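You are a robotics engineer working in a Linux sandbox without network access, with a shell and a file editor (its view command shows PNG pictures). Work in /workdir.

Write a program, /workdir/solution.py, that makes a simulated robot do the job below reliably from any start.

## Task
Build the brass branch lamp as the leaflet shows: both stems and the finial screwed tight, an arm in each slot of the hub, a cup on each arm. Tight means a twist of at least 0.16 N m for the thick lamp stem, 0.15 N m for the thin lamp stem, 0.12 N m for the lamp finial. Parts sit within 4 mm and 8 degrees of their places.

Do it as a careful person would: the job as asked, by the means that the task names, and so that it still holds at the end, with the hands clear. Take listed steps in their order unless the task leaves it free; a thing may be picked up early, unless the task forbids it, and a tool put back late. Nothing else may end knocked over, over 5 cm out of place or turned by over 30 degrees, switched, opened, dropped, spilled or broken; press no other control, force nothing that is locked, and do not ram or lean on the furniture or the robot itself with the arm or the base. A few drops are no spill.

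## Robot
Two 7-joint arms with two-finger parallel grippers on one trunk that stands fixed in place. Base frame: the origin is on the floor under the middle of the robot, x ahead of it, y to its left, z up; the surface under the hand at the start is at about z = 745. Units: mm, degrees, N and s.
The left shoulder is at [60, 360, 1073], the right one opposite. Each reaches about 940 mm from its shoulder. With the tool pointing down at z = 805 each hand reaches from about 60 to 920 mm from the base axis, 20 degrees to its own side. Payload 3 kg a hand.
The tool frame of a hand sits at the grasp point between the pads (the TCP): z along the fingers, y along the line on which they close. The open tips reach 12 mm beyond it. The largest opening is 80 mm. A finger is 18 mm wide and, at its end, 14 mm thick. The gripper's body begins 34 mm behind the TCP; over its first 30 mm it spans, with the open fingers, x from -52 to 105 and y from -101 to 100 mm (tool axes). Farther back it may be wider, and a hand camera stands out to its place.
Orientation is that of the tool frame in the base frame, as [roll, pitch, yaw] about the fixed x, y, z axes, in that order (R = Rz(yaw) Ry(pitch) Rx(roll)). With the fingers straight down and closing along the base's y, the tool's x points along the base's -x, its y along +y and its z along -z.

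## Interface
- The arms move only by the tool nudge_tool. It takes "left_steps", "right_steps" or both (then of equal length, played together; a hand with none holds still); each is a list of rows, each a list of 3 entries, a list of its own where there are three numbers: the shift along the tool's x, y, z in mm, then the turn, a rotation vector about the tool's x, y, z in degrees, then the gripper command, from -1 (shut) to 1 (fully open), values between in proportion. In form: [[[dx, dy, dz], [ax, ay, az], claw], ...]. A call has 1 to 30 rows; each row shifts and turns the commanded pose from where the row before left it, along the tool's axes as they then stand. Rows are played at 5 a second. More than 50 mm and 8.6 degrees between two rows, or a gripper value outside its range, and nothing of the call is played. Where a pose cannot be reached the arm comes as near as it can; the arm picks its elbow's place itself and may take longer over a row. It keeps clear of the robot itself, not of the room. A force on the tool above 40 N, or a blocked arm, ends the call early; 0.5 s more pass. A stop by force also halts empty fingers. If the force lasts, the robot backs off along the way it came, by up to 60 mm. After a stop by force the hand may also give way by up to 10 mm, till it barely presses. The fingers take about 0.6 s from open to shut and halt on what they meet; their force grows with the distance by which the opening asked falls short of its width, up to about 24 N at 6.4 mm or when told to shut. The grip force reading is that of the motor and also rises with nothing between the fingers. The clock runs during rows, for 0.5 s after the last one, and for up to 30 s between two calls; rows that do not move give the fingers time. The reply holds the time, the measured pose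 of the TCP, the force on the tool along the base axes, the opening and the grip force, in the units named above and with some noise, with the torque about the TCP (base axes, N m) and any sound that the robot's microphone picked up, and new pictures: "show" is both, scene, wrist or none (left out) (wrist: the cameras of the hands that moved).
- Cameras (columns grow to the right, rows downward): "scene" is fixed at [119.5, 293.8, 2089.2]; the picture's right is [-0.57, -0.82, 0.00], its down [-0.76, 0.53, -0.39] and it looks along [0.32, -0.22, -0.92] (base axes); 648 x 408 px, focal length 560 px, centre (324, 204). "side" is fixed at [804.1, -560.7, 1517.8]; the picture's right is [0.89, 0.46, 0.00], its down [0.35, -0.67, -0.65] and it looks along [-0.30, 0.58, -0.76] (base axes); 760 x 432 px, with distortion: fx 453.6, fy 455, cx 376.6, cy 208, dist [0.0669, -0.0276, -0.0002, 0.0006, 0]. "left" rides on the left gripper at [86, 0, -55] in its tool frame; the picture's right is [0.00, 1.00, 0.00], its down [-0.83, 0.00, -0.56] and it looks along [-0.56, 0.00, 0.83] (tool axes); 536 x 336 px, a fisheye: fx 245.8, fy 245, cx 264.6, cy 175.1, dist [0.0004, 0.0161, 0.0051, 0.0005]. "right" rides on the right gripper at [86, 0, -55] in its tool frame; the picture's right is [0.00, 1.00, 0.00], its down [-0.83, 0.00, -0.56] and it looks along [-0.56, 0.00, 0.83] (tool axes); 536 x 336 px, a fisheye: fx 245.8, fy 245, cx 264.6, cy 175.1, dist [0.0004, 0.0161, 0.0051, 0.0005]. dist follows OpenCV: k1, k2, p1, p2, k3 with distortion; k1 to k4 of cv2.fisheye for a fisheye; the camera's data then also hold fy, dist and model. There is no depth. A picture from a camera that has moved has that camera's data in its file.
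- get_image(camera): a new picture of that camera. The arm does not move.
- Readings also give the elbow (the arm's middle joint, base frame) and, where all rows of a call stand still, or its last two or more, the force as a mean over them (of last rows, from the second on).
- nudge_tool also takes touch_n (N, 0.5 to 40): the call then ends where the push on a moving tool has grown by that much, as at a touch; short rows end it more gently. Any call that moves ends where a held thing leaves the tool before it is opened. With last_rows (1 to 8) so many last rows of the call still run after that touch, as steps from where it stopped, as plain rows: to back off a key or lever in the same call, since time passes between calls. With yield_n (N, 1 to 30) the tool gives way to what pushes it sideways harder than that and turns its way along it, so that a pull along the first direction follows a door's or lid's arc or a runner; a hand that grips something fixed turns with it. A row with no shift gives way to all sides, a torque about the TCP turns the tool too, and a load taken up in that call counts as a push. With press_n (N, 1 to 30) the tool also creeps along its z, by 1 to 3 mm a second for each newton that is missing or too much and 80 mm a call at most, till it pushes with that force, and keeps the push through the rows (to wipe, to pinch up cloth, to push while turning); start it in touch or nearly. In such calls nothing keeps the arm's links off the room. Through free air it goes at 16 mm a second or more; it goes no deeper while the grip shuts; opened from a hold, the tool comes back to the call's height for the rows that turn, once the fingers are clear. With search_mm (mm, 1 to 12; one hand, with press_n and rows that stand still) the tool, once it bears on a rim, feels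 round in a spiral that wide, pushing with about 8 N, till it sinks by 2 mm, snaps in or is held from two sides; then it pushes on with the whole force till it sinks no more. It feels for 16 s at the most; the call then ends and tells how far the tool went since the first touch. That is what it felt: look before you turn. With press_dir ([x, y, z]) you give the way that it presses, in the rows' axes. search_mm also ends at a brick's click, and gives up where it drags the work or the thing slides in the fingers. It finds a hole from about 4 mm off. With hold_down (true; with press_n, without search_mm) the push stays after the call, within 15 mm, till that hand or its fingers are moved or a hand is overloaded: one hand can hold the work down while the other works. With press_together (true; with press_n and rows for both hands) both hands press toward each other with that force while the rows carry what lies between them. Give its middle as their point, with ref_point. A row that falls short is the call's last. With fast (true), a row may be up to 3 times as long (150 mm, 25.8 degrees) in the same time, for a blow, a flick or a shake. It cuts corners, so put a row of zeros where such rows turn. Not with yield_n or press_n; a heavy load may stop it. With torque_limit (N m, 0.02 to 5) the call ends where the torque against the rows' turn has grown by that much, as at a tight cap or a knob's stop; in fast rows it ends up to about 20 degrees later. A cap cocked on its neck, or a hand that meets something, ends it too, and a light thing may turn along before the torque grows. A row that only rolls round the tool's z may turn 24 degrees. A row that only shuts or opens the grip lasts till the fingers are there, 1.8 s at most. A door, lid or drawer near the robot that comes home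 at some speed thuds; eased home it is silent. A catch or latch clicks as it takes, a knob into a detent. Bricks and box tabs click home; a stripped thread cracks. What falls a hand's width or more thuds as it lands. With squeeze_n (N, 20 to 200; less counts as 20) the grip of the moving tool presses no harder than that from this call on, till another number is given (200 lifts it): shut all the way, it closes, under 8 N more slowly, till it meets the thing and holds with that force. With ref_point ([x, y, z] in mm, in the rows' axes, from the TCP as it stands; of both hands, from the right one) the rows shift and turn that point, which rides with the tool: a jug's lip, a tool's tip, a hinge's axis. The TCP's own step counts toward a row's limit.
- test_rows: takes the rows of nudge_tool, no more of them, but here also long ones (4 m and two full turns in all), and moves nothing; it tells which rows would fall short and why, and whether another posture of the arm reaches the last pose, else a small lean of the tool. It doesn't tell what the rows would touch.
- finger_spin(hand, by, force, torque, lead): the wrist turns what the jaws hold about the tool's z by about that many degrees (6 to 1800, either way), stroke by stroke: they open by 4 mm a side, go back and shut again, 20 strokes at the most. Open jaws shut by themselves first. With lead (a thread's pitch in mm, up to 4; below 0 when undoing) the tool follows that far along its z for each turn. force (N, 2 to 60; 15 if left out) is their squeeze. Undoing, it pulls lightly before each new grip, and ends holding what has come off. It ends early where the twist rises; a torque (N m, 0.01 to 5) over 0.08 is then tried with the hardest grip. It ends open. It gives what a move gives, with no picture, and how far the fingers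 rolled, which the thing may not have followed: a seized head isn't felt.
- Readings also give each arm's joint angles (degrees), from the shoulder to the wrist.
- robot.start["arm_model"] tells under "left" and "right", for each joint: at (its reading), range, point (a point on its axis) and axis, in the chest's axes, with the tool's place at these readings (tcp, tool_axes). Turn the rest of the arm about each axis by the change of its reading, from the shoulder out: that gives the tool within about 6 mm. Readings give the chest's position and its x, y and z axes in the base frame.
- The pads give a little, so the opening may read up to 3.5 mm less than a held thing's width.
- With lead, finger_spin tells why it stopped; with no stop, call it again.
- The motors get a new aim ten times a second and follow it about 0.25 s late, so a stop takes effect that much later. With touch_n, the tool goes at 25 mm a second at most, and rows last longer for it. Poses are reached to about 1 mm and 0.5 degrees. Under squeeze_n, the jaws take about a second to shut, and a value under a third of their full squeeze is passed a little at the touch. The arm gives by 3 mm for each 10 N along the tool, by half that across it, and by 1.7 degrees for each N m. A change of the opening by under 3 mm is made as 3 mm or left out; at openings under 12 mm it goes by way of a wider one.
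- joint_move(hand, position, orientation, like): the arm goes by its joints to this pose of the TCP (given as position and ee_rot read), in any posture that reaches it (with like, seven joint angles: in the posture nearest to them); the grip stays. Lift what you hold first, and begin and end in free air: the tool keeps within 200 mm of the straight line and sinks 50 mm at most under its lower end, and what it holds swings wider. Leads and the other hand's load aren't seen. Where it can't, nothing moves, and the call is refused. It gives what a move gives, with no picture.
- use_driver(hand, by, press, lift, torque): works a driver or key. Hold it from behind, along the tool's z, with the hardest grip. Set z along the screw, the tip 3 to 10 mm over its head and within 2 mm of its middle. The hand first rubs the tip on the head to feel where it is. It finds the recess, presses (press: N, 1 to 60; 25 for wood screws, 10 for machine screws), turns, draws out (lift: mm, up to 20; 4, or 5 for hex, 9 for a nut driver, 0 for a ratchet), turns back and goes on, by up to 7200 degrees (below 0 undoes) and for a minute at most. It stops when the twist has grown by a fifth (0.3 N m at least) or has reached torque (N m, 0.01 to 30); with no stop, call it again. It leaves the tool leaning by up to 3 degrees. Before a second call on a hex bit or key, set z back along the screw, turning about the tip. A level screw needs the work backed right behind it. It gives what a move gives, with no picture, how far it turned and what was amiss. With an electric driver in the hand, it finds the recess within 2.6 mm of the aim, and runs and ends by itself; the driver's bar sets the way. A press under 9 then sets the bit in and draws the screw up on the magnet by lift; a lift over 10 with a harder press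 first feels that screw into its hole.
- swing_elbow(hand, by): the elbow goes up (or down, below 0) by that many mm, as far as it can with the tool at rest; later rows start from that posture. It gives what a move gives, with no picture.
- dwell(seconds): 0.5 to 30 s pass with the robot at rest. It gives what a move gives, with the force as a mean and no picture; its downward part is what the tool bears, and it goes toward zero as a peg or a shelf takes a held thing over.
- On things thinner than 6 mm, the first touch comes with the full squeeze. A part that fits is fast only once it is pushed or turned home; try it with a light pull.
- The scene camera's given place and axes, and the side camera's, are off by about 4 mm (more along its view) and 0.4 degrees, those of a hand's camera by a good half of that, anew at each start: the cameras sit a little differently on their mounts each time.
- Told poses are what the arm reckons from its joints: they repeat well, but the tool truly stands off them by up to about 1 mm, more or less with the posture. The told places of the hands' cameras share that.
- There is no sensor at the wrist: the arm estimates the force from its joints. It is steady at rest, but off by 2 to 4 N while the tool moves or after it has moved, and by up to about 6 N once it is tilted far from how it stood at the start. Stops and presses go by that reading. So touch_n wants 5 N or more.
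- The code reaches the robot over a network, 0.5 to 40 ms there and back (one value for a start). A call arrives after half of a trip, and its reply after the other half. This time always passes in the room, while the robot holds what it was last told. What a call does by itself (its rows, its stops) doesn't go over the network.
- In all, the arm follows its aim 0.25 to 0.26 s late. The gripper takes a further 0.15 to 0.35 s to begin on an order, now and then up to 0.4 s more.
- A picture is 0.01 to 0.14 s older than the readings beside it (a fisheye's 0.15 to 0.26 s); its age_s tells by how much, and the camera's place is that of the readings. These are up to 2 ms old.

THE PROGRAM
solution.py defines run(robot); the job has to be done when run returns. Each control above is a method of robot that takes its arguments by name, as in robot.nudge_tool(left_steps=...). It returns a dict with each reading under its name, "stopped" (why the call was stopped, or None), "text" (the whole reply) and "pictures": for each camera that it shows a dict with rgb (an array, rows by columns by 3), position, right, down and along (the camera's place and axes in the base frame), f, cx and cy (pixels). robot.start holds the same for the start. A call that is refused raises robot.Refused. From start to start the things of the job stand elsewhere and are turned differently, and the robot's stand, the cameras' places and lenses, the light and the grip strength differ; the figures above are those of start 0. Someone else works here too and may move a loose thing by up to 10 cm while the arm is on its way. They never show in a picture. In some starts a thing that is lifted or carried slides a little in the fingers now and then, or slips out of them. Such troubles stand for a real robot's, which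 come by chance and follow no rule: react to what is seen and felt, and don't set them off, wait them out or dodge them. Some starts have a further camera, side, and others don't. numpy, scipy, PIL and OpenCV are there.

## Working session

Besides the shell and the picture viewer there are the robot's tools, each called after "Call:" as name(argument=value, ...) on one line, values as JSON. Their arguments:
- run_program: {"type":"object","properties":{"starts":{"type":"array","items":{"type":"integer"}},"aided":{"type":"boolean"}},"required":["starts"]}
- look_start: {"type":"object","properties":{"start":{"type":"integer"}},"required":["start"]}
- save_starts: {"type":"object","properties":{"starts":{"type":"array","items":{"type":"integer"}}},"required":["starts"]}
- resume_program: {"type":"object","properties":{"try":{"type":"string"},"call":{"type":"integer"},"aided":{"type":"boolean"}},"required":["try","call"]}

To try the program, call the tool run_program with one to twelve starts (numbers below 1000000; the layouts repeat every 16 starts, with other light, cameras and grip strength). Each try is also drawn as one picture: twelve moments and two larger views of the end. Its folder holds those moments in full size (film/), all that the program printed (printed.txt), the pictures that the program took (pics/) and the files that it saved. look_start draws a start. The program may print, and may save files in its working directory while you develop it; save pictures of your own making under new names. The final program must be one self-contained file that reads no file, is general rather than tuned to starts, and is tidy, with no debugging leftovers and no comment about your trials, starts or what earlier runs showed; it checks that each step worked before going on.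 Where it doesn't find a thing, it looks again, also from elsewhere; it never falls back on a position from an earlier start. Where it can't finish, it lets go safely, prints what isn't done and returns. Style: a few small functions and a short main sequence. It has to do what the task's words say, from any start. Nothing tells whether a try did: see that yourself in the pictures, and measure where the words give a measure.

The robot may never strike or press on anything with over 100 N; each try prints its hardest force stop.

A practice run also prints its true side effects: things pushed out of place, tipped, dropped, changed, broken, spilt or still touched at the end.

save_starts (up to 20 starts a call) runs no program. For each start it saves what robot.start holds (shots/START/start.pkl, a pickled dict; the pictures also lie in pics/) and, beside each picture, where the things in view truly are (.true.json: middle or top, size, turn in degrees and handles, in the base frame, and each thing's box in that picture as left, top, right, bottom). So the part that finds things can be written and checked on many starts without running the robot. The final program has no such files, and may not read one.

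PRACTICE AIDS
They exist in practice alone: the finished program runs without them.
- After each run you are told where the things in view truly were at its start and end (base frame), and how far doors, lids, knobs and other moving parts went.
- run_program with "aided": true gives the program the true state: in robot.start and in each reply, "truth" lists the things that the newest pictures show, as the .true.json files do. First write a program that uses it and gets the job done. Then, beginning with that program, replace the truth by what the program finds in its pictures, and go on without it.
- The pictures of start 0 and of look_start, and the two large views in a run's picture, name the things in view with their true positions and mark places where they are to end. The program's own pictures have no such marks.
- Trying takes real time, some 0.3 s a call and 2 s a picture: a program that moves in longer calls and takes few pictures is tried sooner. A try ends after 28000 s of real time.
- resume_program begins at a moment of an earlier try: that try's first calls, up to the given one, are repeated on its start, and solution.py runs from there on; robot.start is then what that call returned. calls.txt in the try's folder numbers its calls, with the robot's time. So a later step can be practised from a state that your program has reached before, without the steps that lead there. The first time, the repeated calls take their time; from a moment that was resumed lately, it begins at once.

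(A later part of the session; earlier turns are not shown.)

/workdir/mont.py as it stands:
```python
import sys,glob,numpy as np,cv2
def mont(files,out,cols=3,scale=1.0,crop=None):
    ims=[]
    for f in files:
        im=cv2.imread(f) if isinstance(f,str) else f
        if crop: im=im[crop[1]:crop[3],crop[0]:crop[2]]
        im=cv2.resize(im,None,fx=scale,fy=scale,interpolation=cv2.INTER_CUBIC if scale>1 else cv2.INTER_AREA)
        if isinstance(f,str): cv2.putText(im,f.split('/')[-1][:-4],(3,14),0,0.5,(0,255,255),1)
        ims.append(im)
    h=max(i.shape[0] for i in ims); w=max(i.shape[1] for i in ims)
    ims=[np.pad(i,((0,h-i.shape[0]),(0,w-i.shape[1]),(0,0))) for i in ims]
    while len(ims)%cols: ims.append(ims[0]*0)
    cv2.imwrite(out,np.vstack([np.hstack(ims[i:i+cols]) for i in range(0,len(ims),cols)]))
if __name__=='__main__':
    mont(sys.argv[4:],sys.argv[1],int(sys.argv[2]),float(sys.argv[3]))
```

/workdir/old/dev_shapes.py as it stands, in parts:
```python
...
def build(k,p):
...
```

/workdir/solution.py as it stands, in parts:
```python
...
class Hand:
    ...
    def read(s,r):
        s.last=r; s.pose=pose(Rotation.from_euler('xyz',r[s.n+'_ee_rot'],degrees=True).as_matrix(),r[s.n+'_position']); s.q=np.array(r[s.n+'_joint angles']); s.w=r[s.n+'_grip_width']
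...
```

```bash
cd /workdir && cat src/i_plan.py src/j_carry.py
```

```text
# ---------------------------------------------------------------- choosing grasps

HANDOVER, RELAY = 8, 12   # the costs of passing a part to the other hand, and of doing so by way of the board


def seating_ways(bench, hand, shape, goal, grasps, widths):
    """For each grasp the least cost of seating the part with it, with the part's pose, the viewpoint and its joint angles."""
    goals = goal @ shape.turns
    tools = goals @ grasps[:, None]
    over = shift(z=shape.entry + 6) @ tools
    ways = np.stack([np.stack([tools @ BACK[2], tools, over, over @ shift(0, side, -45)], 2) for side in (-60, 60)], 2)
    cost, joints = bench.rate(hand, ways.reshape(-1, 4, 4, 4), np.repeat(widths, 2 * len(goals)), hand.part)
    if shape.thread:
        cost += np.abs(joints[:, 1, 6] - hand.chain.wound_back) / 30
    best = cost.reshape(len(grasps), -1).argmin(1)
    rows = best + 2 * len(goals) * np.arange(len(grasps))
    return cost[rows], goals[best // 2], ways.reshape(-1, 4, 4, 4)[rows, 3], joints[rows, 3]


def meeting_places(bench):
    """The poses of a part in which the hands may pass it, over the board."""
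    spots = np.array([(bench.board[0] - 110, y, z) for y in (-190, -70, 70, 190) for z in (900, 990)])
    return (pose(position=spots)[:, None] @ yaws(30)).reshape(-1, 4, 4)


def crowding(shape, grasp, width):
    """While one hand has this grasp, the cost of each turn of each grasp for the other hand."""
    balls = np.vstack([hand_balls(grasp, width, width + 2 * PLAY), hand_balls(grasp @ BACK[1], width + 2 * PLAY)[::3]])
    balls = balls[norm(balls[:, :3]) < 190]
    tools, widths = (shape.turns[:, None] @ shape.grasps).reshape(-1, 4, 4), np.tile(shape.widths, len(shape.turns))
    room = hand_room(tools, widths, balls)
    room[room > 2] = np.minimum(room[room > 2], hand_room(tools[room > 2] @ BACK[1], widths[room > 2], balls))
    return np.where(room > 2, 15 / np.maximum(room, 2), np.inf).reshape(len(shape.turns), -1)


@cache
def passes(bench, shape):
    """For each giving hand, the cost of a handover from each grasp to each grasp."""
    tools = meeting_places(bench)[:, None, None] @ shape.turns[:, None] @ shape.grasps
    awkward = {hand: hand.chain.reach(tools.reshape(-1, 4, 4))[1].reshape(tools.shape[:3]) for hand in bench.hands}
    tight = np.array([crowding(shape, *grasp) for grasp in zip(shape.grasps, shape.widths)])
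    return {hand: HANDOVER + (awkward[hand][:, 0, :, None, None] + awkward[hand.other][:, None] + tight).min((0, 2))
            for hand in bench.hands}


def prospects(bench, shape, goal):
    """For each hand and grasp, the cost of seating the part at once, and the least cost by any means."""
    direct = {hand: np.full(len(shape.grasps), np.inf) for hand in bench.hands}
    for hand, cost in direct.items():
        cost[shape.seating] = seating_ways(bench, hand, shape, goal, shape.grasps[shape.seating], shape.widths[shape.seating])[0]
    stands = shape.seating & (shape is not ARM)
    least = first = {hand: np.minimum(direct[hand], np.where(stands, RELAY + direct[hand.other].min(), np.inf)) for hand in direct}
    for _ in range(2):
        least = {hand: np.minimum(first[hand], (passes(bench, shape)[hand] + least[hand.other]).min(1)) for hand in direct}
    return direct, least


def approaches(bench, part):
    """The tool's poses on a loose part, levelled, set aside and raised to clear the board, with their costs, grasps and turns."""
    shape = part.shape
    options = np.array(list(product(range(len(shape.turns)), range(len(shape.grasps)), (0, 1, 2), (0, -4, 4))))
    ideal = part.pose @ shape.turns[options[:, 0]] @ shape.grasps[options[:, 1]]
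    levelling = np.degrees(np.arctan2(ideal[:, 2, 1], -ideal[:, 2, 2])) * options[:, 2] / 2
    keep = (ideal[:, 2, 2] < -0.4) & (np.abs(levelling) < 25) & ((np.abs(levelling) > 2) | (options[:, 2] == 0))
    (turns, holds, _, aside), ideal, levelling = options[keep].T, ideal[keep], levelling[keep]
    tools, widths = ideal @ turn(X, levelling) @ shift(y=aside), shape.widths[holds]
    tools = shift(z=np.maximum(0.5 - bench.tip_height(tools, widths), 0)) @ tools
    loss = np.max([apply((tools - ideal) @ shift(y=side * widths / 2), 12 * Z)[:, 2] for side in (-1, 1)], 0)
    cost = (loss / 4) ** 2 + np.abs(levelling) / 30 + 3 * (1 + tools[:, 2, 2]) + np.abs(aside) / 2
    keep = (loss < 7.5) & (widths + 2 * np.abs(aside) < 75)
    return tools[keep], cost[keep], holds[keep], turns[keep]


Pick = namedtuple("Pick", "cost hand part tool hold turn joints")


def best_pick(bench, hands, parts, least, earlier=None):
    """The cheapest way to pick up one of the parts; after an earlier choice, those near it are cheaper."""
    picks = []
    for part in parts:
        tools, cost, holds, turns = approaches(bench, part)
        if earlier:
            cost += gap(tools, earlier.tool)[1] / 15 + gap(tools, earlier.tool)[0] / 10
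        crowded = min(norm((part.pose - bench.lamp[0].pose)[:2, 3]), 200) / 15   # such parts go before the lamp spreads
        for hand in hands:
            rows = np.flatnonzero(np.isfinite(least[hand][holds]))
            rating, joints = bench.rate(hand, tools[rows, None] @ BACK, part.shape.widths[holds[rows]], part)
            picks += [Pick(rating[i] + cost[row] + least[hand][holds[row]] + crowded, hand, part, tools[row], holds[row],
                           part.shape.turns[turns[row]], joints[i, -1]) for i, row in enumerate(rows) if np.isfinite(rating[i])]
    if not picks:
        raise Trouble("no part can be taken")
    return min(picks, key=lambda pick: pick.cost)


# ---------------------------------------------------------------- taking and passing parts

IN_HAND = [2, 0.6, 2, 2, 4, 1.5]   # the doubt about a held part, along and about the tool's axes


def close_on(hand, part, hold):
    """Shuts the fingers on a part; tells whether they hold it as meant."""
    hand.grip(0)
    log("  width", hand.width, "nominal", part.shape.widths[hold])  #DEV
    return abs(hand.width - part.shape.widths[hold]) < 2.5 + 0.05 * hand.width


def take(hand, part, hold, ideal):
    """Records a part in the hand, squared by the pads; ideal is where the tool would be for an exact grasp."""
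    off = inverse(ideal) @ hand.pose
    grasp = part.shape.grasps[hold] @ shift(off[0, 3], 0, off[2, 3]) @ turn(Y, rotation_vector(off)[1])
    part.put(hand.pose @ inverse(grasp), hand)
    hand.part, hand.hold = part, hold


def check_hold(hand, views):
    """Measures how the part sits in the fingers."""
    part = hand.part
    if hand.empty:
        raise Trouble(f"the {part.shape.name} has slipped out")
    result = locate(part.shape, part.pose, views, IN_HAND, hand.pose)
    change = inverse(hand.pose) @ result.pose @ inverse(part.pose) @ hand.pose  #DEV
    log("  hold", part.shape.name, "support %.2f" % result.support, result.merit, "change", change[:3, 3], rotation_vector(change))  #DEV
    if result.support > 0.45:
        part.put(result.pose, hand)
    tru(part)  #DEV


def let_go(hand):
    hand.grip(hand.width + 2 * PLAY)
    hand.part = None
    hand.move(hand.aim @ BACK[2])


def pick(bench, shape, least):
    """Picks up the loose part of this shape that is easiest to seat; returns the hand."""
    choice = best_pick(bench, bench.hands, [part for part in bench.loose if part.shape is shape], least)
    hand, part = choice.hand, choice.part
    log("pick", shape.name, hand.name, "hold", choice.hold, "cost %.1f" % choice.cost, brief(part.pose))  #DEV
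    park(bench, hand.other)
    for _ in range(3):
        travel(bench, hand, choice.tool @ BACK[2], choice.joints)
        result = locate(shape, part.pose, [hand.look()], FLAT)
        log("  see support %.2f" % result.support, "moved", gap(result.pose, part.pose))  #DEV
        if result.support < 0.55:
            raise Trouble(f"the {shape.name} is not where it was")
        part.put(result.pose)
        tru(part)  #DEV
        choice = best_pick(bench, [hand], [part], least, choice)
        if np.all(np.less(gap(hand.pose, choice.tool @ BACK[2]), (20, 20))):
            break
    width = shape.widths[choice.hold]
    hand.opening = min(width + 2 * PLAY, 80)
    hand.move(choice.tool @ BACK[1], 12)
    low = bench.tip_height(choice.tool[None], np.array([width]))[0] < 1.5
    short = hand.feel(choice.tool @ shift(z=1.5 * low), 3)
    log("  short %.1f" % short, "low", low)  #DEV
    if short > 4.5 or not close_on(hand, part, choice.hold):
        raise Trouble(f"the {shape.name} was not gripped")
    bench.loose.remove(part)
    take(hand, part, choice.hold, part.pose @ choice.turn @ shape.grasps[choice.hold])
    hand.move(shift(z=45) @ hand.aim, 15)
    check_hold(hand, [hand.look()])
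    return hand


def meeting(bench, giver, least):
    """The best way for the other hand to take a part over: its grasp, and both hands' poses and joint angles."""
    taker, shape, places = giver.other, giver.part.shape, meeting_places(bench)
    after = crowding(shape, giver.grasp, giver.width) + least[taker]
    first, giving = bench.rate(giver, (places @ giver.grasp)[:, None] @ BACK[[2, 0]], giver.width, giver.part)
    first += giver.effort(giving[:, 1])
    places, first, giving = (column[np.argsort(first)[:40]] for column in (places, first, giving[:, 1]))
    options = []
    for index in np.argsort(after, None)[:6]:
        turned, hold = np.unravel_index(index, after.shape)
        grasp = shape.turns[turned] @ shape.grasps[hold]
        second, taking = bench.rate(taker, (places @ grasp)[:, None] @ BACK[[0, 2]], shape.widths[hold], giver.part)
        cost = first + second + after[turned, hold] + taker.effort(taking[:, 1])
        options += [(cost[i], hold, grasp, places[i], giving[i], taking[i]) for i in np.flatnonzero(np.isfinite(cost))]
    for cost, hold, grasp, place, giving, taking in sorted(options, key=lambda option: option[0]):
        arms = ball_room(taker.chain.links(taking), giver.balls(giving)).min()
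        if min(arms, ball_room(giver.chain.links(giving[None]), taker.balls(taking[0]))[0]) > 10:
            log("handover", giver.name, "to hold", hold, "cost %.1f" % cost, brief(place))  #DEV
            return hold, grasp, place, giving, taking[1]


def hand_over(bench, giver, hold, grasp, place, giving, taking):
    taker, part = giver.other, giver.part
    park(bench, taker)
    travel(bench, giver, place @ giver.grasp, giving)
    travel(bench, taker, part.pose @ grasp @ BACK[2], taking)
    check_hold(giver, [giver.look(), taker.look()])
    if np.isinf(crowding(part.shape, giver.grasp, giver.width)[:, hold].min()):
        raise Trouble(f"the {part.shape.name} has slid in the fingers")
    taker.opening = min(part.shape.widths[hold] + 2 * PLAY, 80)
    taker.move(part.pose @ grasp @ shift(z=-45), 8)
    if taker.feel(part.pose @ grasp) > 3 or not close_on(taker, part, hold):
        raise Trouble(f"the {part.shape.name} was not handed over")
    take(taker, part, hold, part.pose @ grasp)
    let_go(giver)
    check_hold(taker, [giver.look(), taker.look()])


def put_down(bench, hand, taker=None):
    """Sets the held part down in a free spot of the board; with a taker, in one where that hand can pick it up."""
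    part, shape = hand.part, hand.part.shape
    spots = np.array([(x, y) for x in range(-110, 111, 22) for y in range(-350, 351, 25)]) + bench.board
    free = cKDTree(bench.obstacles(part)[:, :2]).query(spots)[0] - norm(shape.cloud - shape.middle).max()
    spots = spots[np.argsort(norm(spots - (400, 0 if taker else hand.pose[1, 3])) - 20 * np.minimum(free, 25))[:16]]
    rests = [shift(*-apply(rest, shape.middle)[:2], -apply(rest, shape.cloud)[:, 2].min()) @ rest for rest in shape.rests]
    places = (shift(*spots.T, BOARD)[:, None, None] @ yaws(45)[:, None] @ np.array(rests)).reshape(-1, 4, 4)
    places = places[((places @ hand.grasp)[:, 2, 2] < -0.6) & (bench.tip_height(places @ hand.grasp, np.full(len(places), hand.width)) > -3)]
    tools = places @ hand.grasp
    cost, joints = bench.rate(hand, np.stack([tools @ BACK[2], tools, shift(z=40) @ tools], 1), hand.width, part)
    if taker:
        cost += np.minimum(bench.rate(taker, (places @ shape.grasps[0])[:, None] @ BACK, shape.widths[0], part)[0], 50)
    if np.isinf(cost.min(initial=np.inf)):
        raise Trouble(f"there is no place for the {shape.name}")
    best = np.argmin(cost + 3 * tools[:, 2, 2])
    log("put down", brief(places[best]), cost[best])  #DEV
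    park(bench, hand.other)
    travel(bench, hand, shift(z=40) @ tools[best], joints[best, 2])
    hand.feel(shift(z=-2) @ tools[best], 3)
    part.put(places[best])
    bench.loose.append(part)
    let_go(hand)


def fetch(bench, shape, goal):
    """Gets a part into a hand, and into a grasp, that can seat it at the goal."""
    direct, least = prospects(bench, shape, goal)
    log("fetch", shape.name, brief(goal), "direct", [cost[shape.seating] for cost in direct.values()])  #DEV
    for _ in range(6):
        hand = next((hand for hand in bench.hands if hand.part), None) or pick(bench, shape, least)
        now = np.inf
        if shape.seating[hand.hold] and hand.grasp[2, 2] < (-0.98 if shape.thread else 0):
            now = seating_ways(bench, hand, shape, goal, hand.grasp[None], hand.width)[0][0]
        passed = (passes(bench, shape)[hand][hand.hold] + least[hand.other]).min()
        relayed = RELAY + min(cost.min() for cost in direct.values()) + (0 if shape.seating[hand.hold] and shape is not ARM else 30)
        if now <= min(passed, relayed) + 2 and np.isfinite(now):
            return hand
        way = passed < relayed and meeting(bench, hand, least)
        if way:
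            hand_over(bench, hand, *way)
        else:
            put_down(bench, hand, min(direct, key=lambda other: direct[other].min()))
    raise Trouble(f"no hand can seat the {shape.name}")
```

```bash
cd /workdir && cat src/k_fit.py src/l_main.py; cat devlog.py
```

```text
# ---------------------------------------------------------------- looking at the lamp

def find_lamp(bench, views):
    """Corrects where the lamp stands."""
    foot = bench.lamp[0]
    outline = Outline([apply(inverse(foot.pose) @ part.pose, piece) for part in bench.lamp for piece in part.shape.pieces])
    outline.name = "lamp"  #DEV
    result = locate(outline, foot.pose, views, [4, 4, 0.01, 0.01, 0.01, 0.01], foot.pose)
    log("  lamp support %.2f" % result.support, "moved", (result.pose - foot.pose)[:2, 3], "to", result.pose[:2, 3])  #DEV
    if result.support < 0.45:
        raise Trouble("the lamp is not where it was")
    foot.put(result.pose)


def find_slots(hub, views):
    """Corrects how the hub is turned."""
    fits = [fit(SLOTS, hub.pose @ turn(Z, yaw), views, [0.3, 0.3, 0.05, 0.01, 0.01, 6], hub.pose) for yaw in range(-30, 31, 12)]
    best = max(fits, key=lambda result: result.merit)
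    log("  slots", [(round(f.support, 2), round(rotation_vector(inverse(hub.pose) @ f.pose)[2], 1)) for f in fits])  #DEV
    hub.put(hub.pose @ turn(Z, rotation_vector(inverse(hub.pose) @ best.pose)[2]), hub.carrier)


def is_seated(part, goal, views):
    """Measures a part on the lamp and tells whether it sits where it belongs."""
    doubt = [0.7, 1.5, 2, 1, 1.5, 2] if part.shape is ARM else [0.1, 0.1, 3, 0.7, 0.7, 8]
    result = locate(part.shape, part.pose, views, doubt, pose(goal[:3, :3], apply(goal, part.shape.middle)))
    off = inverse(goal) @ result.pose
    log("  seated?", part.shape.name, "support %.2f" % result.support, result.merit, off[:3, 3], rotation_vector(off))  #DEV
    if part.shape is ARM or abs(off[2, 3]) > 3:
        part.put(result.pose, part.carrier)
    tru(part)  #DEV
    return result.support > 0.45 and abs(off[2, 3]) < 3 and off[2, 2] > 0.993


def look_at_lamp(bench):
    """Looks at the lamp from both sides."""
    views = []
    for hand, heading in zip(bench.hands, (-60, 60)):
        views += peek(bench, hand, apply(pose(position=bench.lamp[0].pose[:3, 3]) @ turn(Z, heading), (-165, 0, 255)), heading, 42)
    find_lamp(bench, views)
    return views


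# ---------------------------------------------------------------- seating parts

PITCH, STROKE = 1.5, 290


def stroke(hand, axis, angle):
    """Rolls the tool clockwise about an upright axis, following the thread while it grips."""
    angles = np.linspace(0, angle, int(abs(angle) / 22) + 2)[1:]
    sink = shift(z=-PITCH * np.maximum(angles, 0) / 360)
    return hand.play(sink @ axis @ turn(Z, -angles) @ inverse(axis) @ hand.aim, fast=True)


def screw(hand, shape):
    """Screws down the part that the hand has set on its stud."""
    axis, width = pose(position=hand.part.pose[:3, 3]), hand.width
    stroke(hand, axis, min(STROKE, (hand.chain.wound_back - hand.joints[6]) * hand.chain.spin + STROKE))
    height = hand.pose[2, 3]
    hand.play([shift(z=3) @ hand.aim], still=1)
    log("  pull rise %.1f" % (hand.pose[2, 3] - height))  #DEV
    if hand.pose[2, 3] > height + 2:
        raise Trouble(f"the thread of the {shape.name} has not caught")
    hand.play([shift(z=-3) @ hand.aim])
    for _ in range(int(shape.thread / PITCH * 360 / STROKE) - 1):
        hand.grip(width + 10)
        stroke(hand, axis, -STROKE)
        hand.grip(0)
        stroke(hand, axis, STROKE)
    for _ in range(2):
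        reply = hand.read(hand.robot.finger_spin(hand=hand.name, by=720, force=15, torque=1.4 * shape.twist, lead=PITCH))
        hand.aim = hand.pose
        break


def insert(hand, goal):
    """Lowers the held part from just above its goal."""
    shape = hand.part.shape
    hand.play([shift(z=shape.entry + 2.5) @ goal @ hand.grasp])
    short = hand.feel(shift(z=shape.thread - 1.5) @ goal @ hand.grasp, 2)
    log("  inserted, short %.1f" % short, "height %.1f" % (hand.part.pose - goal)[2, 3])  #DEV


def seat(bench, hand, carrier, offset):
    """Seats the held part on its carrier and lets go of it."""
    part, shape = hand.part, hand.part.shape
    _, goals, viewpoints, joints = seating_ways(bench, hand, shape, carrier.pose @ offset, hand.grasp[None], hand.width)
    offset = inverse(carrier.pose) @ goals[0]
    log("seat", shape.name, hand.name, brief(goals[0]))  #DEV
    park(bench, hand.other)
    travel(bench, hand, viewpoints[0], joints[0])
    views = [hand.look()]
    check_hold(hand, views)
    find_lamp(bench, views)
    hand.move(shift(z=shape.entry + 6) @ carrier.pose @ offset @ hand.grasp, 15)
    views.append(hand.look())
    check_hold(hand, views[1:])
    find_lamp(bench, views)
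    goal = carrier.pose @ offset
    hand.aim = between(hand.aim, hand.pose, 0.5)
    insert(hand, goal)
    if shape.thread:
        screw(hand, shape)
    part.put(goal, carrier)
    let_go(hand)
    if not is_seated(part, goal, [hand.look()]):
        bench.loose.append(part)
        raise Trouble(f"the {shape.name} does not sit right")
    bench.lamp.append(part)


# ---------------------------------------------------------------- the job

def recover(bench):
    """After trouble: frees the hands and looks round again."""
    for hand in bench.hands:
        if hand.part and hand.empty:
            hand.part = None
        if not hand.part and hand.opening < 1:
            hand.grip(hand.width + 2 * PLAY)
        balls = np.vstack([bench.obstacles(hand.part), hand.other.balls()])
        if hand.pose[2, 3] < BOARD + 50 or hand_room(hand.pose[None], hand.width, balls)[0] < 25:
            hand.feel(shift(z=45) @ hand.aim if hand.part else hand.aim @ BACK[2], 10, 12)
    survey(bench)


def mount(bench, shape, carrier, offset):
    """Mounts a part at an offset from its carrier, in a few attempts; tells whether it sits there."""
    for attempt in range(5):
        try:
            if attempt:
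                recover(bench)
            seat(bench, fetch(bench, shape, carrier.pose @ offset), carrier, offset)
            return True
        except Trouble as trouble:
            print(f"{shape.name}: {trouble}")
            log("TROUBLE", trouble)  #DEV
    return False


def draw_near(bench, hand):
    """Slides the lamp by its thick stem toward the robot, if its far side would be out of reach."""
    foot, stem = bench.lamp[:2]
    moves = np.array([(-x, y, 0) for x in range(0, 46, 15) for y in (-20, 0, 20) if np.hypot(x, y) < 48])
    others = cKDTree(np.vstack([part.cloud for part in bench.loose] + [BLOCKS[:, :3] + (*bench.board, 0)])[:, :2])
    ends = foot.pose[:2, 3] + moves[:, :2]
    room = others.query(ends)[0]
    move = moves[np.argmin(np.maximum(ends[:, 0], 650) + norm(moves) / 20 - np.minimum(room, 110) / 3 + 99 * (room < 74))]
    log("draw near", move)  #DEV
    if move[0]:
        hand.feel(hand.aim @ inverse(BACK[2]), 10)
        hand.grip(0)
        hand.move(shift(*move) @ hand.aim, 5)
        foot.put(shift(*move) @ foot.pose)
        let_go(hand)
        find_lamp(bench, [hand.look()])


def best_hub_turn(bench, stem):
    """The hub's offset from the thick stem at which the hands reach its slots most easily."""
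    hubs = shift(z=HUB.seat) @ turn(Z, np.arange(0, 72, 6))
    tools = (stem.pose @ hubs)[:, None, None] @ IN_SLOTS[:, None] @ ARM.grasps[1:3]
    awkward = np.min([hand.chain.reach((shift(z=up) @ tools).reshape(-1, 4, 4))[1] for hand in bench.hands for up in [30]], 0)
    cost = np.minimum(awkward.reshape(tools.shape[:3]).min(2), 20).sum(1)
    log("hub turn", cost)  #DEV
    return hubs[np.argmin(cost + np.roll(cost, 1) + np.roll(cost, -1))]


def build_column(bench):
    for shape in COLUMN:
        carrier = bench.lamp[-1]
        offset = best_hub_turn(bench, carrier) if shape is HUB else shift(z=shape.seat)
        if not mount(bench, shape, carrier, offset):
            raise Trouble(f"the {shape.name} is not mounted")
        if shape is THICK:
            draw_near(bench, min(bench.hands, key=lambda hand: gap(hand.pose, carrier.pose)[0]))
        checkpoint(bench)  #DEV


def vacant(bench, shape, places):
    return [(carrier, offset) for carrier, offset in places
            if not any(gap(part.pose, carrier.pose @ offset)[0] < 25 for part in bench.mounted(shape))]


def build_branches(bench):
    hub = bench.mounted(HUB)[0]
    find_slots(hub, look_at_lamp(bench))
    for carrier, offset in vacant(bench, ARM, sorted(product([hub], IN_SLOTS), key=lambda slot: -(hub.pose @ slot[1])[0, 3])):
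        mount(bench, ARM, carrier, offset)
        checkpoint(bench)  #DEV
    for carrier, offset in vacant(bench, CUP, [(arm, PIN @ shift(z=CUP.seat)) for arm in sorted(bench.mounted(ARM), key=lambda arm: -arm.pose[1, 3])]):
        mount(bench, CUP, carrier, offset)
        checkpoint(bench)  #DEV


def run(robot):
    warnings.simplefilter("ignore")
    bench = Bench(robot)
    try:
        survey(bench)
        build_column(bench)
        build_branches(bench)
    except Trouble as trouble:
        print("Not done:", trouble)
    for hand in bench.hands:
        park(bench, hand)
    print("mounted", len(bench.lamp))
np.set_printoptions(precision=1,suppress=True,linewidth=190)
import sys; LOG=sys.stdout if globals().get('LOGNAME')=='/dev/stdout' else open(globals().get('LOGNAME','log.txt'),'w')
CALLS=[0]; LASTTRUTH=[[]]
def log(*a): print(*a,file=LOG,flush=True)
def brief(T):
    return '%s yaw %.1f tilt %.1f'%(np.round(T[:3,3],1),np.degrees(np.arctan2(T[1,0],T[0,0])),np.degrees(np.arccos(np.clip(T[2,2],-1,1))))
def log_reply(h,r):
    if r is h.robot.start: return
    CALLS[0]+=1
    if r.get('truth'): LASTTRUTH[0]=r['truth']
    extra=[l for l in r['text'].split('\n') if not l.startswith(('left_','right_','chest','t:','stopped')) and 'joints allow' not in l and 'picture' not in l and not l.startswith('truth')]
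    log('    #%d %s t%.1f'%(CALLS[0],h.name[0],r['t']),h.pose[:3,3],r[h.name+'_ee_rot'],'F',h.force,'M',r[h.name+'_wrist_torque'],'w',h.width,r[h.name+'_grasp_force'],'q',h.joints.round().astype(int),'PIC' if r.get('pictures') else '',(r['stopped'] or '')[:70],' | '.join(extra)[:300])
def tru(part,tag=''):
    c=apply(part.pose,part.shape.middle); k=part.shape.name.split()[0]
    ts=[t for t in LASTTRUTH[0] if k in t['name'].replace('lamp ','').split()]
    t=min(ts,key=lambda t:norm(np.array(t['centre'])-c)) if ts else None
    log('  ',tag,part.shape.name,brief(part.pose),*(('| middle-truth',c-t['centre'],'true yaw',t['yaw'],'tilt',t['tilt']) if t else ()))
def log_bench(b):
    log('board',b.board)
    for p in b.lamp+b.loose: tru(p,'survey')
def checkpoint(b):
    import pickle
    names={id(p):i for i,p in enumerate(b.lamp)}
    st=dict(board=b.board,cams=[h.camera_error for h in b.hands],open=[h.opening for h in b.hands],loose=[(p.shape.name,p.pose) for p in b.loose],lamp=[(p.shape.name,p.offset,names.get(id(p.carrier))) for p in b.lamp],model=b.hands[0].robot.start['arm_model'])
    log('CHECKPOINT call',CALLS[0],'lamp',len(b.lamp))
    if globals().get('LOGNAME') is None: pickle.dump(st,open('state%d.pkl'%CALLS[0],'wb'))
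```

```bash
cd /workdir && cat mock.py allmock.sh dev.py t4.py; ls; ls runs
```

```text
"""kinematic mock: vision replaced by truth + noise"""
import sys,os
os.environ['LOGNAME_']=os.environ.get('MLOG','/workdir/v/mock.log')
import dev
from dev import *
dev.time=type('T',(),{'sleep':staticmethod(lambda s:None),'time':staticmethod(time.time)})
rng=np.random.default_rng(0)
SH={s.name:s for s in KIT}
class TP:
    def __init__(s,shape,T): s.shape=shape; s.T=T; s.by={}; s.fixed=False
def layout(n):
    res=pickle.load(open('/workdir/v/res.pkl','rb')); n%=16
    tr=truth(n); bd=[(671,79),(671,79),(671,129),(571,79),(571,79),(571,79),(621,29),(671,79),(621,29),(671,-21),(571,29),(671,29),(571,129),(621,129),(571,79),(621,29)][n]
    if n in res: parts=[TP(SH[k],T) for k,T in res[n][1]]
    else:
        parts=[TP(FOOT,shift(bd[0]+20,bd[1],BOARD))]
        ref=[(k,T) for r in res.values() for k,T in r[1]]
        for t in tr:
            ks=[s for s in KIT if s.name.split()[0] in t['name'].replace('lamp ','').split() and s is not FOOT]
            if not ks: continue
            sh=ks[0]
            if t['tilt']<5 and sh is not ARM: T=turn(Z,t['yaw'])
            elif sh is ARM: T=turn(Z,t['yaw'])@(ARM.rests[0] if t['tilt']<5 else ARM.rests[1] if t['tilt']<20 else ARM.rests[2+len(parts)%2])
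            else: T=turn(Z,t['yaw'])@sh.rests[1]
            c=apply(T,sh.middle); T=shift(*(np.array(t['centre'])-c))@T
            if not(sh is ARM and t['tilt']<5): T=shift(z=BOARD-apply(T,sh.cloud)[:,2].min())@T
            parts.append(TP(sh,T))
    return np.array(bd,float),parts
class Mock:
    class Refused(Exception): pass
    def __init__(s,n):
        s.start=pickle.load(open(f'/workdir/shots/{n%16}/start.pkl','rb')); s.board,s.parts=layout(n)
        s.ch={k:Chain(s.start,k) for k in('left','right')}; s.q={k:c.at.copy() for k,c in s.ch.items()}
        s.aim={k:s.T(k) for k in s.ch}; s.w={k:80. for k in s.ch}; s.t=0; s.hits=[]; s.n=0; s.pics=0; s.hook=None
    def T(s,k): return s.ch[k].forward(s.q[k][None])[0][0]
    def reply(s,stopped=None,**x):
        r=dict(t=s.t,stopped=stopped,text='',pictures={}); s.n+=1
        for k in s.ch:
            T=s.T(k); r.update({k+'_position':T[:3,3].tolist(),k+'_ee_rot':Rotation.from_matrix(T[:3,:3]).as_euler('xyz',degrees=True).round(2).tolist(),k+'_joint angles':s.q[k].tolist(),k+'_grip_width':s.w[k],k+'_force':[0,0,0],k+'_wrist_torque':[0,0,0],k+'_grasp_force':0})
        r.update(x)
        if s.hook: s.hook(s)
        return r
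    def track(s,k,G):
        c=s.ch[k]; q=s.q[k]
        for i in range(4):
            T,p,a=(x[0] for x in c.forward(q[None])); e=np.r_[(G-T)[:3,3]/300,np.radians(rotation_vector(G@inverse(T)))]
            J=np.hstack([np.cross(a,T[:3,3]-p)/300,a]).T
            q=q+np.degrees(J.T@np.linalg.solve(J@J.T+1e-4*np.eye(6),e))
            rg=np.array(s.start['arm_model'][k]['range']); q=np.clip(q,rg[:,0],rg[:,1])
        s.setq(k,q)
    def setq(s,k,q):
        s.q[k]=q; T=s.T(k)
        for p in s.parts:
            if k in p.by and not p.fixed: p.T=T@p.by[k]
            elif k in p.by and p.shape is THICK:
                d=(T@p.by[k]-p.T)[:3,3]*[1,1,0]
                if norm(d)>3:
                    for o in s.parts:
                        if o.fixed or o.shape is FOOT: o.T=shift(*d)@o.T
        o='left' if k=='right' else 'right'
        things=[(p.shape.name,as_balls(apply(p.T,p.shape.cloud[::2]))) for p in s.parts if k not in p.by and norm(p.T[:3,3]-T[:3,3])<380]
        things+=[('fixed',np.vstack([BLOCKS,LEAFLET])+[*s.board,BOARD,0]),('other',np.vstack([s.ch[o].links(s.q[o][None])[0][:-1],hand_balls(s.T(o),s.w[o])[::2]]))]
        allb=np.vstack([b for _,b in things]); L=s.ch[k].links(q[None])
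        if hand_room(T[None],s.w[k],allb,0)[0]<-0.8 or ball_room(L,allb[::3])[0]<0:
            for n,b in things:
                r=min(hand_room(T[None],s.w[k],b,0)[0],ball_room(L,b)[0])
                if r<-0.8 and not(n=='dish' and r>-1.5): s.hits.append((s.n+1,k[0],n,round(float(r),1)))
        z=apply(T,np.vstack([BODY_CORNERS,finger_points(s.w[k],FINGER_CORNERS)]))[:,2].min()
        if z<TABLE-2: s.hits.append((s.n+1,k[0],'floor',round(z-BOARD,1)))
    def claw(s,k,w):
        T=s.T(k)
        for p in s.parts:
            if k in p.by and w>s.w[k]:
                del p.by[k]
        if w<s.w[k]:
            for p in s.parts:
                l=apply(inverse(T)@p.T,p.shape.cloud[norm(p.shape.cloud[:,:2])<(9.5 if p.shape is DISH and s.w[k]<50 else 999)]); l=l[(abs(l[:,0])<9)&(l[:,2]<12)&(l[:,2]>-7)&(abs(l[:,1])<s.w[k]/2+1)]
                if len(l)>2 and np.ptp(l[:,1])>w: w=np.ptp(l[:,1]); p.by[k]=inverse(T)@p.T
        s.w[k]=w
    def nudge_tool(s,left_steps=None,right_steps=None,fast=False,touch_n=None,**x):
        k='left' if left_steps else 'right'; rows=left_steps or right_steps; assert 0<len(rows)<=30
        for d,a,g in rows:
            roll=abs(a[0])+abs(a[1])<.01
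            assert norm(d)<=(150 if fast else 50) and norm(a)<=(25.8 if fast else 24 if roll else 8.6) and -1<=g<=1,(d,a,g)
            w=(g+1)*40
            if abs(w-s.w[k])>.1 and not(w<s.w[k] and any(k in p.by for p in s.parts)): s.claw(k,w); s.t+=.6*(norm(d)==0)
            s.aim[k]=s.aim[k]@shift(*d)@turn(np.array(a,float)); s.t+=max(.2,norm(d)/25 if touch_n else 0)
            if norm(a)>15:
                for p in s.parts:
                    if k in p.by and not p.fixed and p.shape.thread: p.fixed=True; p.T=shift(z=-p.shape.thread+1.5)@p.T
            if norm(d)+norm(a)>0: s.track(k,s.aim[k])
        s.t+=.5; g=gap(s.T(k),s.aim[k])
        if g[0]>2 or g[1]>2: s.hits.append((s.n+1,k[0],'short',np.round(g,1)))
        r=s.reply()
        if any(k in p.by and p.fixed for p in s.parts) and len(rows)==2 and abs(rows[0][0][2]+3)<.1: r[k+'_position'][2]-=2.5
        return r
    def joint_move(s,hand,position,orientation,like):
        G=pose(Rotation.from_euler('xyz',orientation,degrees=True).as_matrix(),position); q0=s.q[hand]; q=np.array(like)
        g=gap(s.ch[hand].forward(q[None])[0][0],G); assert g[0]<60 and g[1]<30,g
        q=s.ch[hand].solve(G[None],q)[0][0]
        s.t+=.7+max(abs(q-q0).max()/42,norm(G[:3,3]-s.T(hand)[:3,3])/250)
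        for qq in np.linspace(q0,q,3+int(abs(q-q0).max()/6))[1:]: s.setq(hand,qq)
        s.track(hand,G); s.aim[hand]=G
        return s.reply()
    def get_image(s,camera): s.t+=.3; s.pics+=1; return s.reply(pictures={camera:None})
    def finger_spin(s,hand,**k): s.t+=25; s.claw(hand,s.w[hand]+8); return s.reply(text='twist rose')
    def dwell(s,seconds): s.t+=seconds+.5; return s.reply()
def patch(m):
    dev.View=lambda *a:None; dev.find_board=lambda v:m.board; dev.landmarks=lambda b:[]; dev.calibrate=lambda *a:np.zeros((3,6)); dev.Brass=lambda *a:None
    def mounted(p): return p.fixed or p.T[2,3]>800
    dev.search=lambda brass,views,shape,count,*a:[p.T for p in m.parts if p.shape is shape and not p.by and not mounted(p)][:count]
    def fit(shape,guess,views,doubt,pivot=None,*a,**k):
        if shape is SLOTS: return Fit(guess,.9,50-gap(guess,[p for p in m.parts if p.shape is HUB][0].T)[1]%72)
        sh=shape if isinstance(shape,Shape) else FOOT
        p=min((p for p in m.parts if p.shape is sh),key=lambda p:norm(apply(p.T-guess,sh.middle)))
        if norm(apply(p.T-guess,sh.middle))>15: return Fit(guess,.1,0)
        T=p.T
        if sh is FOOT: T=pose(guess[:3,:3],T[:3,3])
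        elif sh is not ARM:
            d=inverse(T)@guess; T=T@turn(Z,np.degrees(np.arctan2(d[1,0],d[0,0])))
        return Fit(T,.9,50)
    dev.fit=dev.locate=fit
if __name__=='__main__':
    for n in map(int,sys.argv[1:]):
        m=Mock(n); patch(m); dev.CALLS[0]=0; dev.log('=========== start',n); t=time.time()
        print('--- start',n,m.board); dev.run(m)
        hits={}
        for h in m.hits: hits[h[:3]]=h[3] if h[2]=='short' else min(hits.get(h[:3],0),h[3])
        print('   sim %.0f s, calls %d, pics %d, real %.0f s'%(m.t,m.n,m.pics,time.time()-t),hits)
export OMP_NUM_THREADS=1 OPENBLAS_NUM_THREADS=1
(MLOG=v/m1.log python3 mock.py 0 1 2 3 4 5 6 7 > v/o1.txt 2>&1 &  MLOG=v/m2.log python3 mock.py 8 9 10 11 12 13 14 15 > v/o2.txt 2>&1; wait); cat v/o1.txt v/o2.txt | uniq -c | cut -c1-330
import glob,json,pickle,sys,os
def source(last='z'):
    return ''.join(open(f).read() for f in sorted(glob.glob('/workdir/src/*.py')) if os.path.basename(f)[0]<=last)
exec(compile(source(os.environ.get('LAST','z')),'<src>','exec'))
LOGNAME=os.environ.get('LOGNAME_','/dev/stdout'); exec(open('/workdir/devlog.py').read())
from tr import truth
from mont import mont
np.set_printoptions(precision=2,suppress=True,linewidth=170)
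class Cam:
    def __init__(s,e=None): s.camera_error=np.eye(4) if e is None else changed(np.array(e))
def loadview(f,cam,w=80):
    d=json.load(open(f+'.json')); d['rgb']=cv2.imread(f+'.png')[:,:,::-1].copy()
    T=pose(np.transpose([d[k] for k in ("right","down","along")]),d["position"])@inverse(MOUNT)
    v=View(d,cam,np.vstack([as_balls(apply(T,finger_points(w)),3),as_balls(apply(T,BODY_SKIN),8)])); v.name=f
    return v
def draw(v,items,s=3,roi=None,reach=3):
    im=cv2.resize((255*(np.clip(v.layers[...,2::-1],0,255)/255)**.7*(0.6+0.4*v.open[...,None])).astype('uint8'),None,fx=s,fy=s,interpolation=cv2.INTER_CUBIC)
    for sh,T in items:
        if not measure(v,sh,T,reach)[0].size: continue
        px,n,e,w=measure.last
        for p,nn,ee,ww in zip(px,n,e,w):
            cv2.circle(im,tuple(np.rint((p+.5)*s-.5).astype(int)),1 if s>2 else 0,(255,255,0) if ww>0 and abs(ee)<1.3 else (0,0,255),-1)
    if roi is not None:
        c=np.rint(v.project(np.array(roi[0],float))*s).astype(int); h=roi[1]
        im=np.pad(im,((1000,1000),(1000,1000),(0,0)))[c[1]+1000-h:c[1]+1000+h,c[0]+1000-h:c[0]+1000+h]
    return im
def dataset(s):
    cams={'left':Cam(),'right':Cam()}
    vs={n:[loadview(f[:-4],cams[n]) for f in sorted(glob.glob(f'runs/010_start{s}/pics/0*_{n}.png'))[1:9]] for n in cams}
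    b=[float(x) for x in open(f'runs/010_start{s}/printed.txt').readline().split()[-2:]]
    return cams,vs,np.array(b)
def tmatch(s,k,c):
    k=k.split()[0]
    ts=[t for t in truth(s%16) if k in t['name'].replace('lamp ','').split()]
    if not ts: return None
    return min(ts,key=lambda t:norm(np.array(t['centre'])-c))
from mock import *
for n,sh in [(3,FINIAL),(6,FINIAL),(9,FINIAL),(10,FINIAL),(14,FINIAL),(7,THICK),(12,THIN)]:
    m=Mock(n); patch(m); b=Bench(m); b.lamp=[Part(FOOT,m.parts[0].T)]; b.loose=[Part(p.shape,p.T) for p in m.parts[1:] if sh not in COLUMN or p.shape not in COLUMN[:COLUMN.index(sh)]]
    part=[p for p in b.loose if p.shape is sh][0]
    tools,cost,holds,turns=approaches(b,part); print(n,sh.name,brief(part.pose))
    for h in b.hands[1:]:
        q,a=h.chain.reach(tools)
        for i in range(len(tools)):
          if cost[i]<3:
            rooms={p.shape.name+str(k):hand_room(tools[i:i+1],sh.widths[holds[i]],as_balls(p.cloud))[0] for k,p in enumerate(b.loose+b.lamp) if p is not part}
            k=min(rooms,key=rooms.get)
            print('   ',h.name,holds[i],turns[i],'%.1f'%cost[i],q[i].round(),'%.1f'%a[i],k,rooms[k],hand_room(tools[i:i+1],20,LEAFLET+[*b.board,BOARD,0]))
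allmock.sh
cam.py
dev.py
dev_hand.py
devlog.py
exp.py
log.txt
mock.py
model11.py
mont.py
old
pics
runs
shots
solution.py
src
start0
t1.py
t2.py
t3.py
t4.py
tr.py
v
002_start11
003_start0
004_start14
005_start14
006_start11
007_start11
008_start11
009_start11
010_start1
010_start11
010_start12
010_start13
010_start14
010_start15
010_start2
010_start4
010_start6
010_start7
010_start8
010_start9
011_start11
012_start11
013_start11
014_start11
015_start11
016_start11
```

View /workdir/start0/pics/000_side.png

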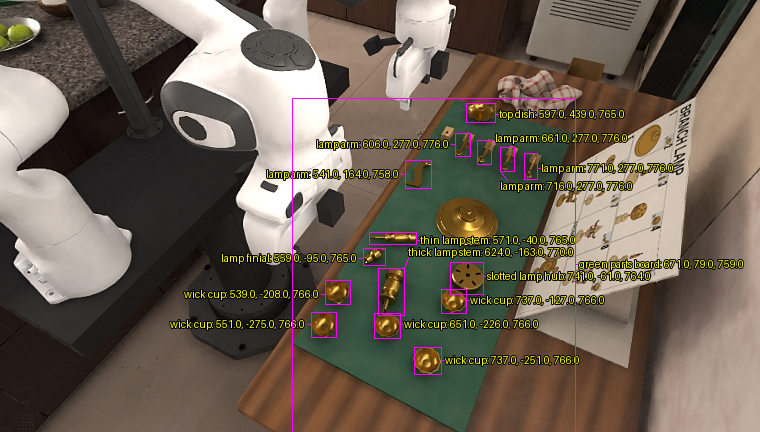

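```bash
cd /workdir && cat > build.py <<'E'
"""python3 build.py dev|final [extra.py]  -> solution.py"""
import glob,sys,re
mode=sys.argv[1]
files=sorted(glob.glob('/workdir/src/*.py'))
if mode=='final':
    text=''.join(l for f in files for l in open(f) if '#DEV' not in l)
else:
    text=open(files[0]).read()+open('/workdir/devlog.py').read()+''.join(open(f).read() for f in files[1:])
    for f in sys.argv[2:]: text+='\n'+open(f).read()
compile(text,'solution.py','exec')
open('/workdir/solution.py','w').write(text); print(len(text.split('\n')),'lines')
E
cat > x_first.py <<'E'
def recover(bench):
    raise SystemError('stop at first trouble')
_run=run
def run(robot):
    try: _run(robot)
    except SystemError as e: print(e)
E
grep -n "finger_spin\|spin" -r runs/*/printed.txt | head -10; grep -n -i "twist\|rolled" -r runs/*/printed.txt runs/*/log.txt 2>/dev/null | head -10
```

```text
runs/006_start11/printed.txt:10:spin r t 101.4 [685.3  22.3 845.2] [-177.7, -3.0, 107.8] F [-0.6, 0.7, 0.7] [-0.37, -0.15, 0.16] w 79.9 0.0 {'stops so far': '2, the hardest at 109 N', 'fingers rolled': 180.0, 'strokes': 5}
runs/007_start11/printed.txt:9:spin r t 52.9 [689.4  30.6 849.7] [-180.0, 0.4, 120.0] F [-0.8, 1.3, 0.3] [-0.47, -0.15, 0.03] w 51.6 0.0 {'fingers rolled': 180.0, 'strokes': 2}
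runs/007_start11/printed.txt:33:spin r t 107.1 [689.5  30.6 846.5] [-179.5, 0.6, 119.5] F [-0.6, 0.9, -0.1] [-0.35, -0.22, -0.04] w 51.4 0.0 {'fingers rolled': 720.0, 'strokes': 5}
runs/006_start11/printed.txt:10:spin r t 101.4 [685.3  22.3 845.2] [-177.7, -3.0, 107.8] F [-0.6, 0.7, 0.7] [-0.37, -0.15, 0.16] w 79.9 0.0 {'stops so far': '2, the hardest at 109 N', 'fingers rolled': 180.0, 'strokes': 5}
runs/006_start11/printed.txt:33:fingers rolled: 180.0
runs/007_start11/printed.txt:9:spin r t 52.9 [689.4  30.6 849.7] [-180.0, 0.4, 120.0] F [-0.8, 1.3, 0.3] [-0.47, -0.15, 0.03] w 51.6 0.0 {'fingers rolled': 180.0, 'strokes': 2}
runs/007_start11/printed.txt:31:fingers rolled: 180.0
runs/007_start11/printed.txt:33:spin r t 107.1 [689.5  30.6 846.5] [-179.5, 0.6, 119.5] F [-0.6, 0.9, -0.1] [-0.35, -0.22, -0.04] w 51.4 0.0 {'fingers rolled': 720.0, 'strokes': 5}
runs/007_start11/printed.txt:47:fingers rolled: 720.0
runs/011_start11/printed.txt:2:twist r t 116.6 [690.4  28.9 846.1] [-179.4, 0.1, 64.4] F [0.2, -4.2, 1.7] [0.03, 0.1, 0.2] w 33.3 37.3 
runs/011_start11/printed.txt:24:twist r t 165.2 [648.  -88.6 958.7] [-179.7, -0.2, 47.1] F [-1.6, 1.8, -2.0] [-0.38, -0.16, 0.09] w 21.2 37.0 
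runs/011_start11/printed.txt:27:twist r t 170.0 [647.  -88.7 958.3] [-179.8, 0.3, -32.4] F [-1.6, 0.7, 1.0] [-0.2, -0.34, -0.12] w 36.2 0.0 
runs/011_start11/printed.txt:29:twist r t 175.1 [647.2 -88.2 957.6] [179.9, -0.3, 46.8] F [-1.3, 2.3, 0.1] [-0.23, -0.19, 0.12] w 0.0 27.3 
```

```bash
cd /workdir && sed -n 9,50p runs/007_start11/printed.txt | cut -c1-260; cat runs/007_start11/calls.txt | cut -c1-200 | tail -30
```

```text
spin r t 52.9 [689.4  30.6 849.7] [-180.0, 0.4, 120.0] F [-0.8, 1.3, 0.3] [-0.47, -0.15, 0.03] w 51.6 0.0 {'fingers rolled': 180.0, 'strokes': 2}
t: 52.9
left_position: [690.9, 176.5, 921.7]
left_ee_rot: [179.9, 51.1, 90.1]
left_force: [3.0, 0.5, -0.6]
left_mean force: [2.96, 0.51, -0.53]
left_wrist_torque: [-0.02, 0.15, -0.33]
left_grip_width: 80.0
left_grasp_force: 0.0
left_joint angles: [-3.3, 30.7, 10.3, 104.9, 58.7, 56.6, -123.9]
left_elbow: [292.0, 358.0, 1303.1]
right_position: [689.4, 30.6, 849.7]
right_ee_rot: [-180.0, 0.4, 120.0]
right_force: [-0.8, 1.3, 0.3]
right_mean force: [-0.76, 1.18, -0.41]
right_wrist_torque: [-0.47, -0.15, 0.03]
right_grip_width: 51.6
right_grasp_force: 0.0
right_joint angles: [32.7, 49.5, -1.1, 76.6, 0.6, 54.0, 91.6]
right_elbow: [307.9, -203.1, 1215.9]
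chest position: [0.1, -0.2, 1072.9]
chest axes: [[1.0, 0.0, 0.0], [0.0, 1.0, 0.0], [0.0, 0.0, 1.0]]
fingers rolled: 180.0
strokes: 2
spin r t 107.1 [689.5  30.6 846.5] [-179.5, 0.6, 119.5] F [-0.6, 0.9, -0.1] [-0.35, -0.22, -0.04] w 51.4 0.0 {'fingers rolled': 720.0, 'strokes': 5}
.8]
left_elbow: [292.1, 359.0, 1303.1]
right_position: [689.5, 30.6, 846.5]
right_ee_rot: [-179.5, 0.6, 119.5]
right_force: [-0.6, 0.9, -0.1]
right_mean force: [-0.74, 0.94, -0.17]
right_wrist_torque: [-0.35, -0.22, -0.04]
right_grip_width: 51.4
right_grasp_force: 0.0
right_joint angles: [36.8, 50.3, -6.7, 75.7, 5.6, 54.8, 89.7]
right_elbow: [302.0, -191.0, 1212.0]
chest position: [0.1, -0.2, 1072.9]
chest axes: [[1.0, 0.0, 0.0], [0.0, 1.0, 0.0], [0.0, 0.0, 1.0]]
fingers rolled: 720.0
strokes: 5
1 1.6 s nudge_tool
2 3.5 s nudge_tool
3 4.8 s nudge_tool
4 5.7 s nudge_tool
5 7.6 s nudge_tool
6 9.6 s nudge_tool
7 11.1 s nudge_tool
8 11.1 s get_image
9 12.4 s nudge_tool
10 13.6 s nudge_tool
11 13.6 s get_image
12 17.1 s nudge_tool
13 17.1 s get_image
14 19.6 s nudge_tool
15 19.6 s get_image
16 36.7 s nudge_tool
17 36.8 s get_image
18 52.9 s finger_spin
19 53.0 s get_image
20 107.1 s finger_spin
21 107.1 s get_image
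```

```bash
cd /workdir && python3 build.py dev x_first.py
```

```text
1372 lines
```

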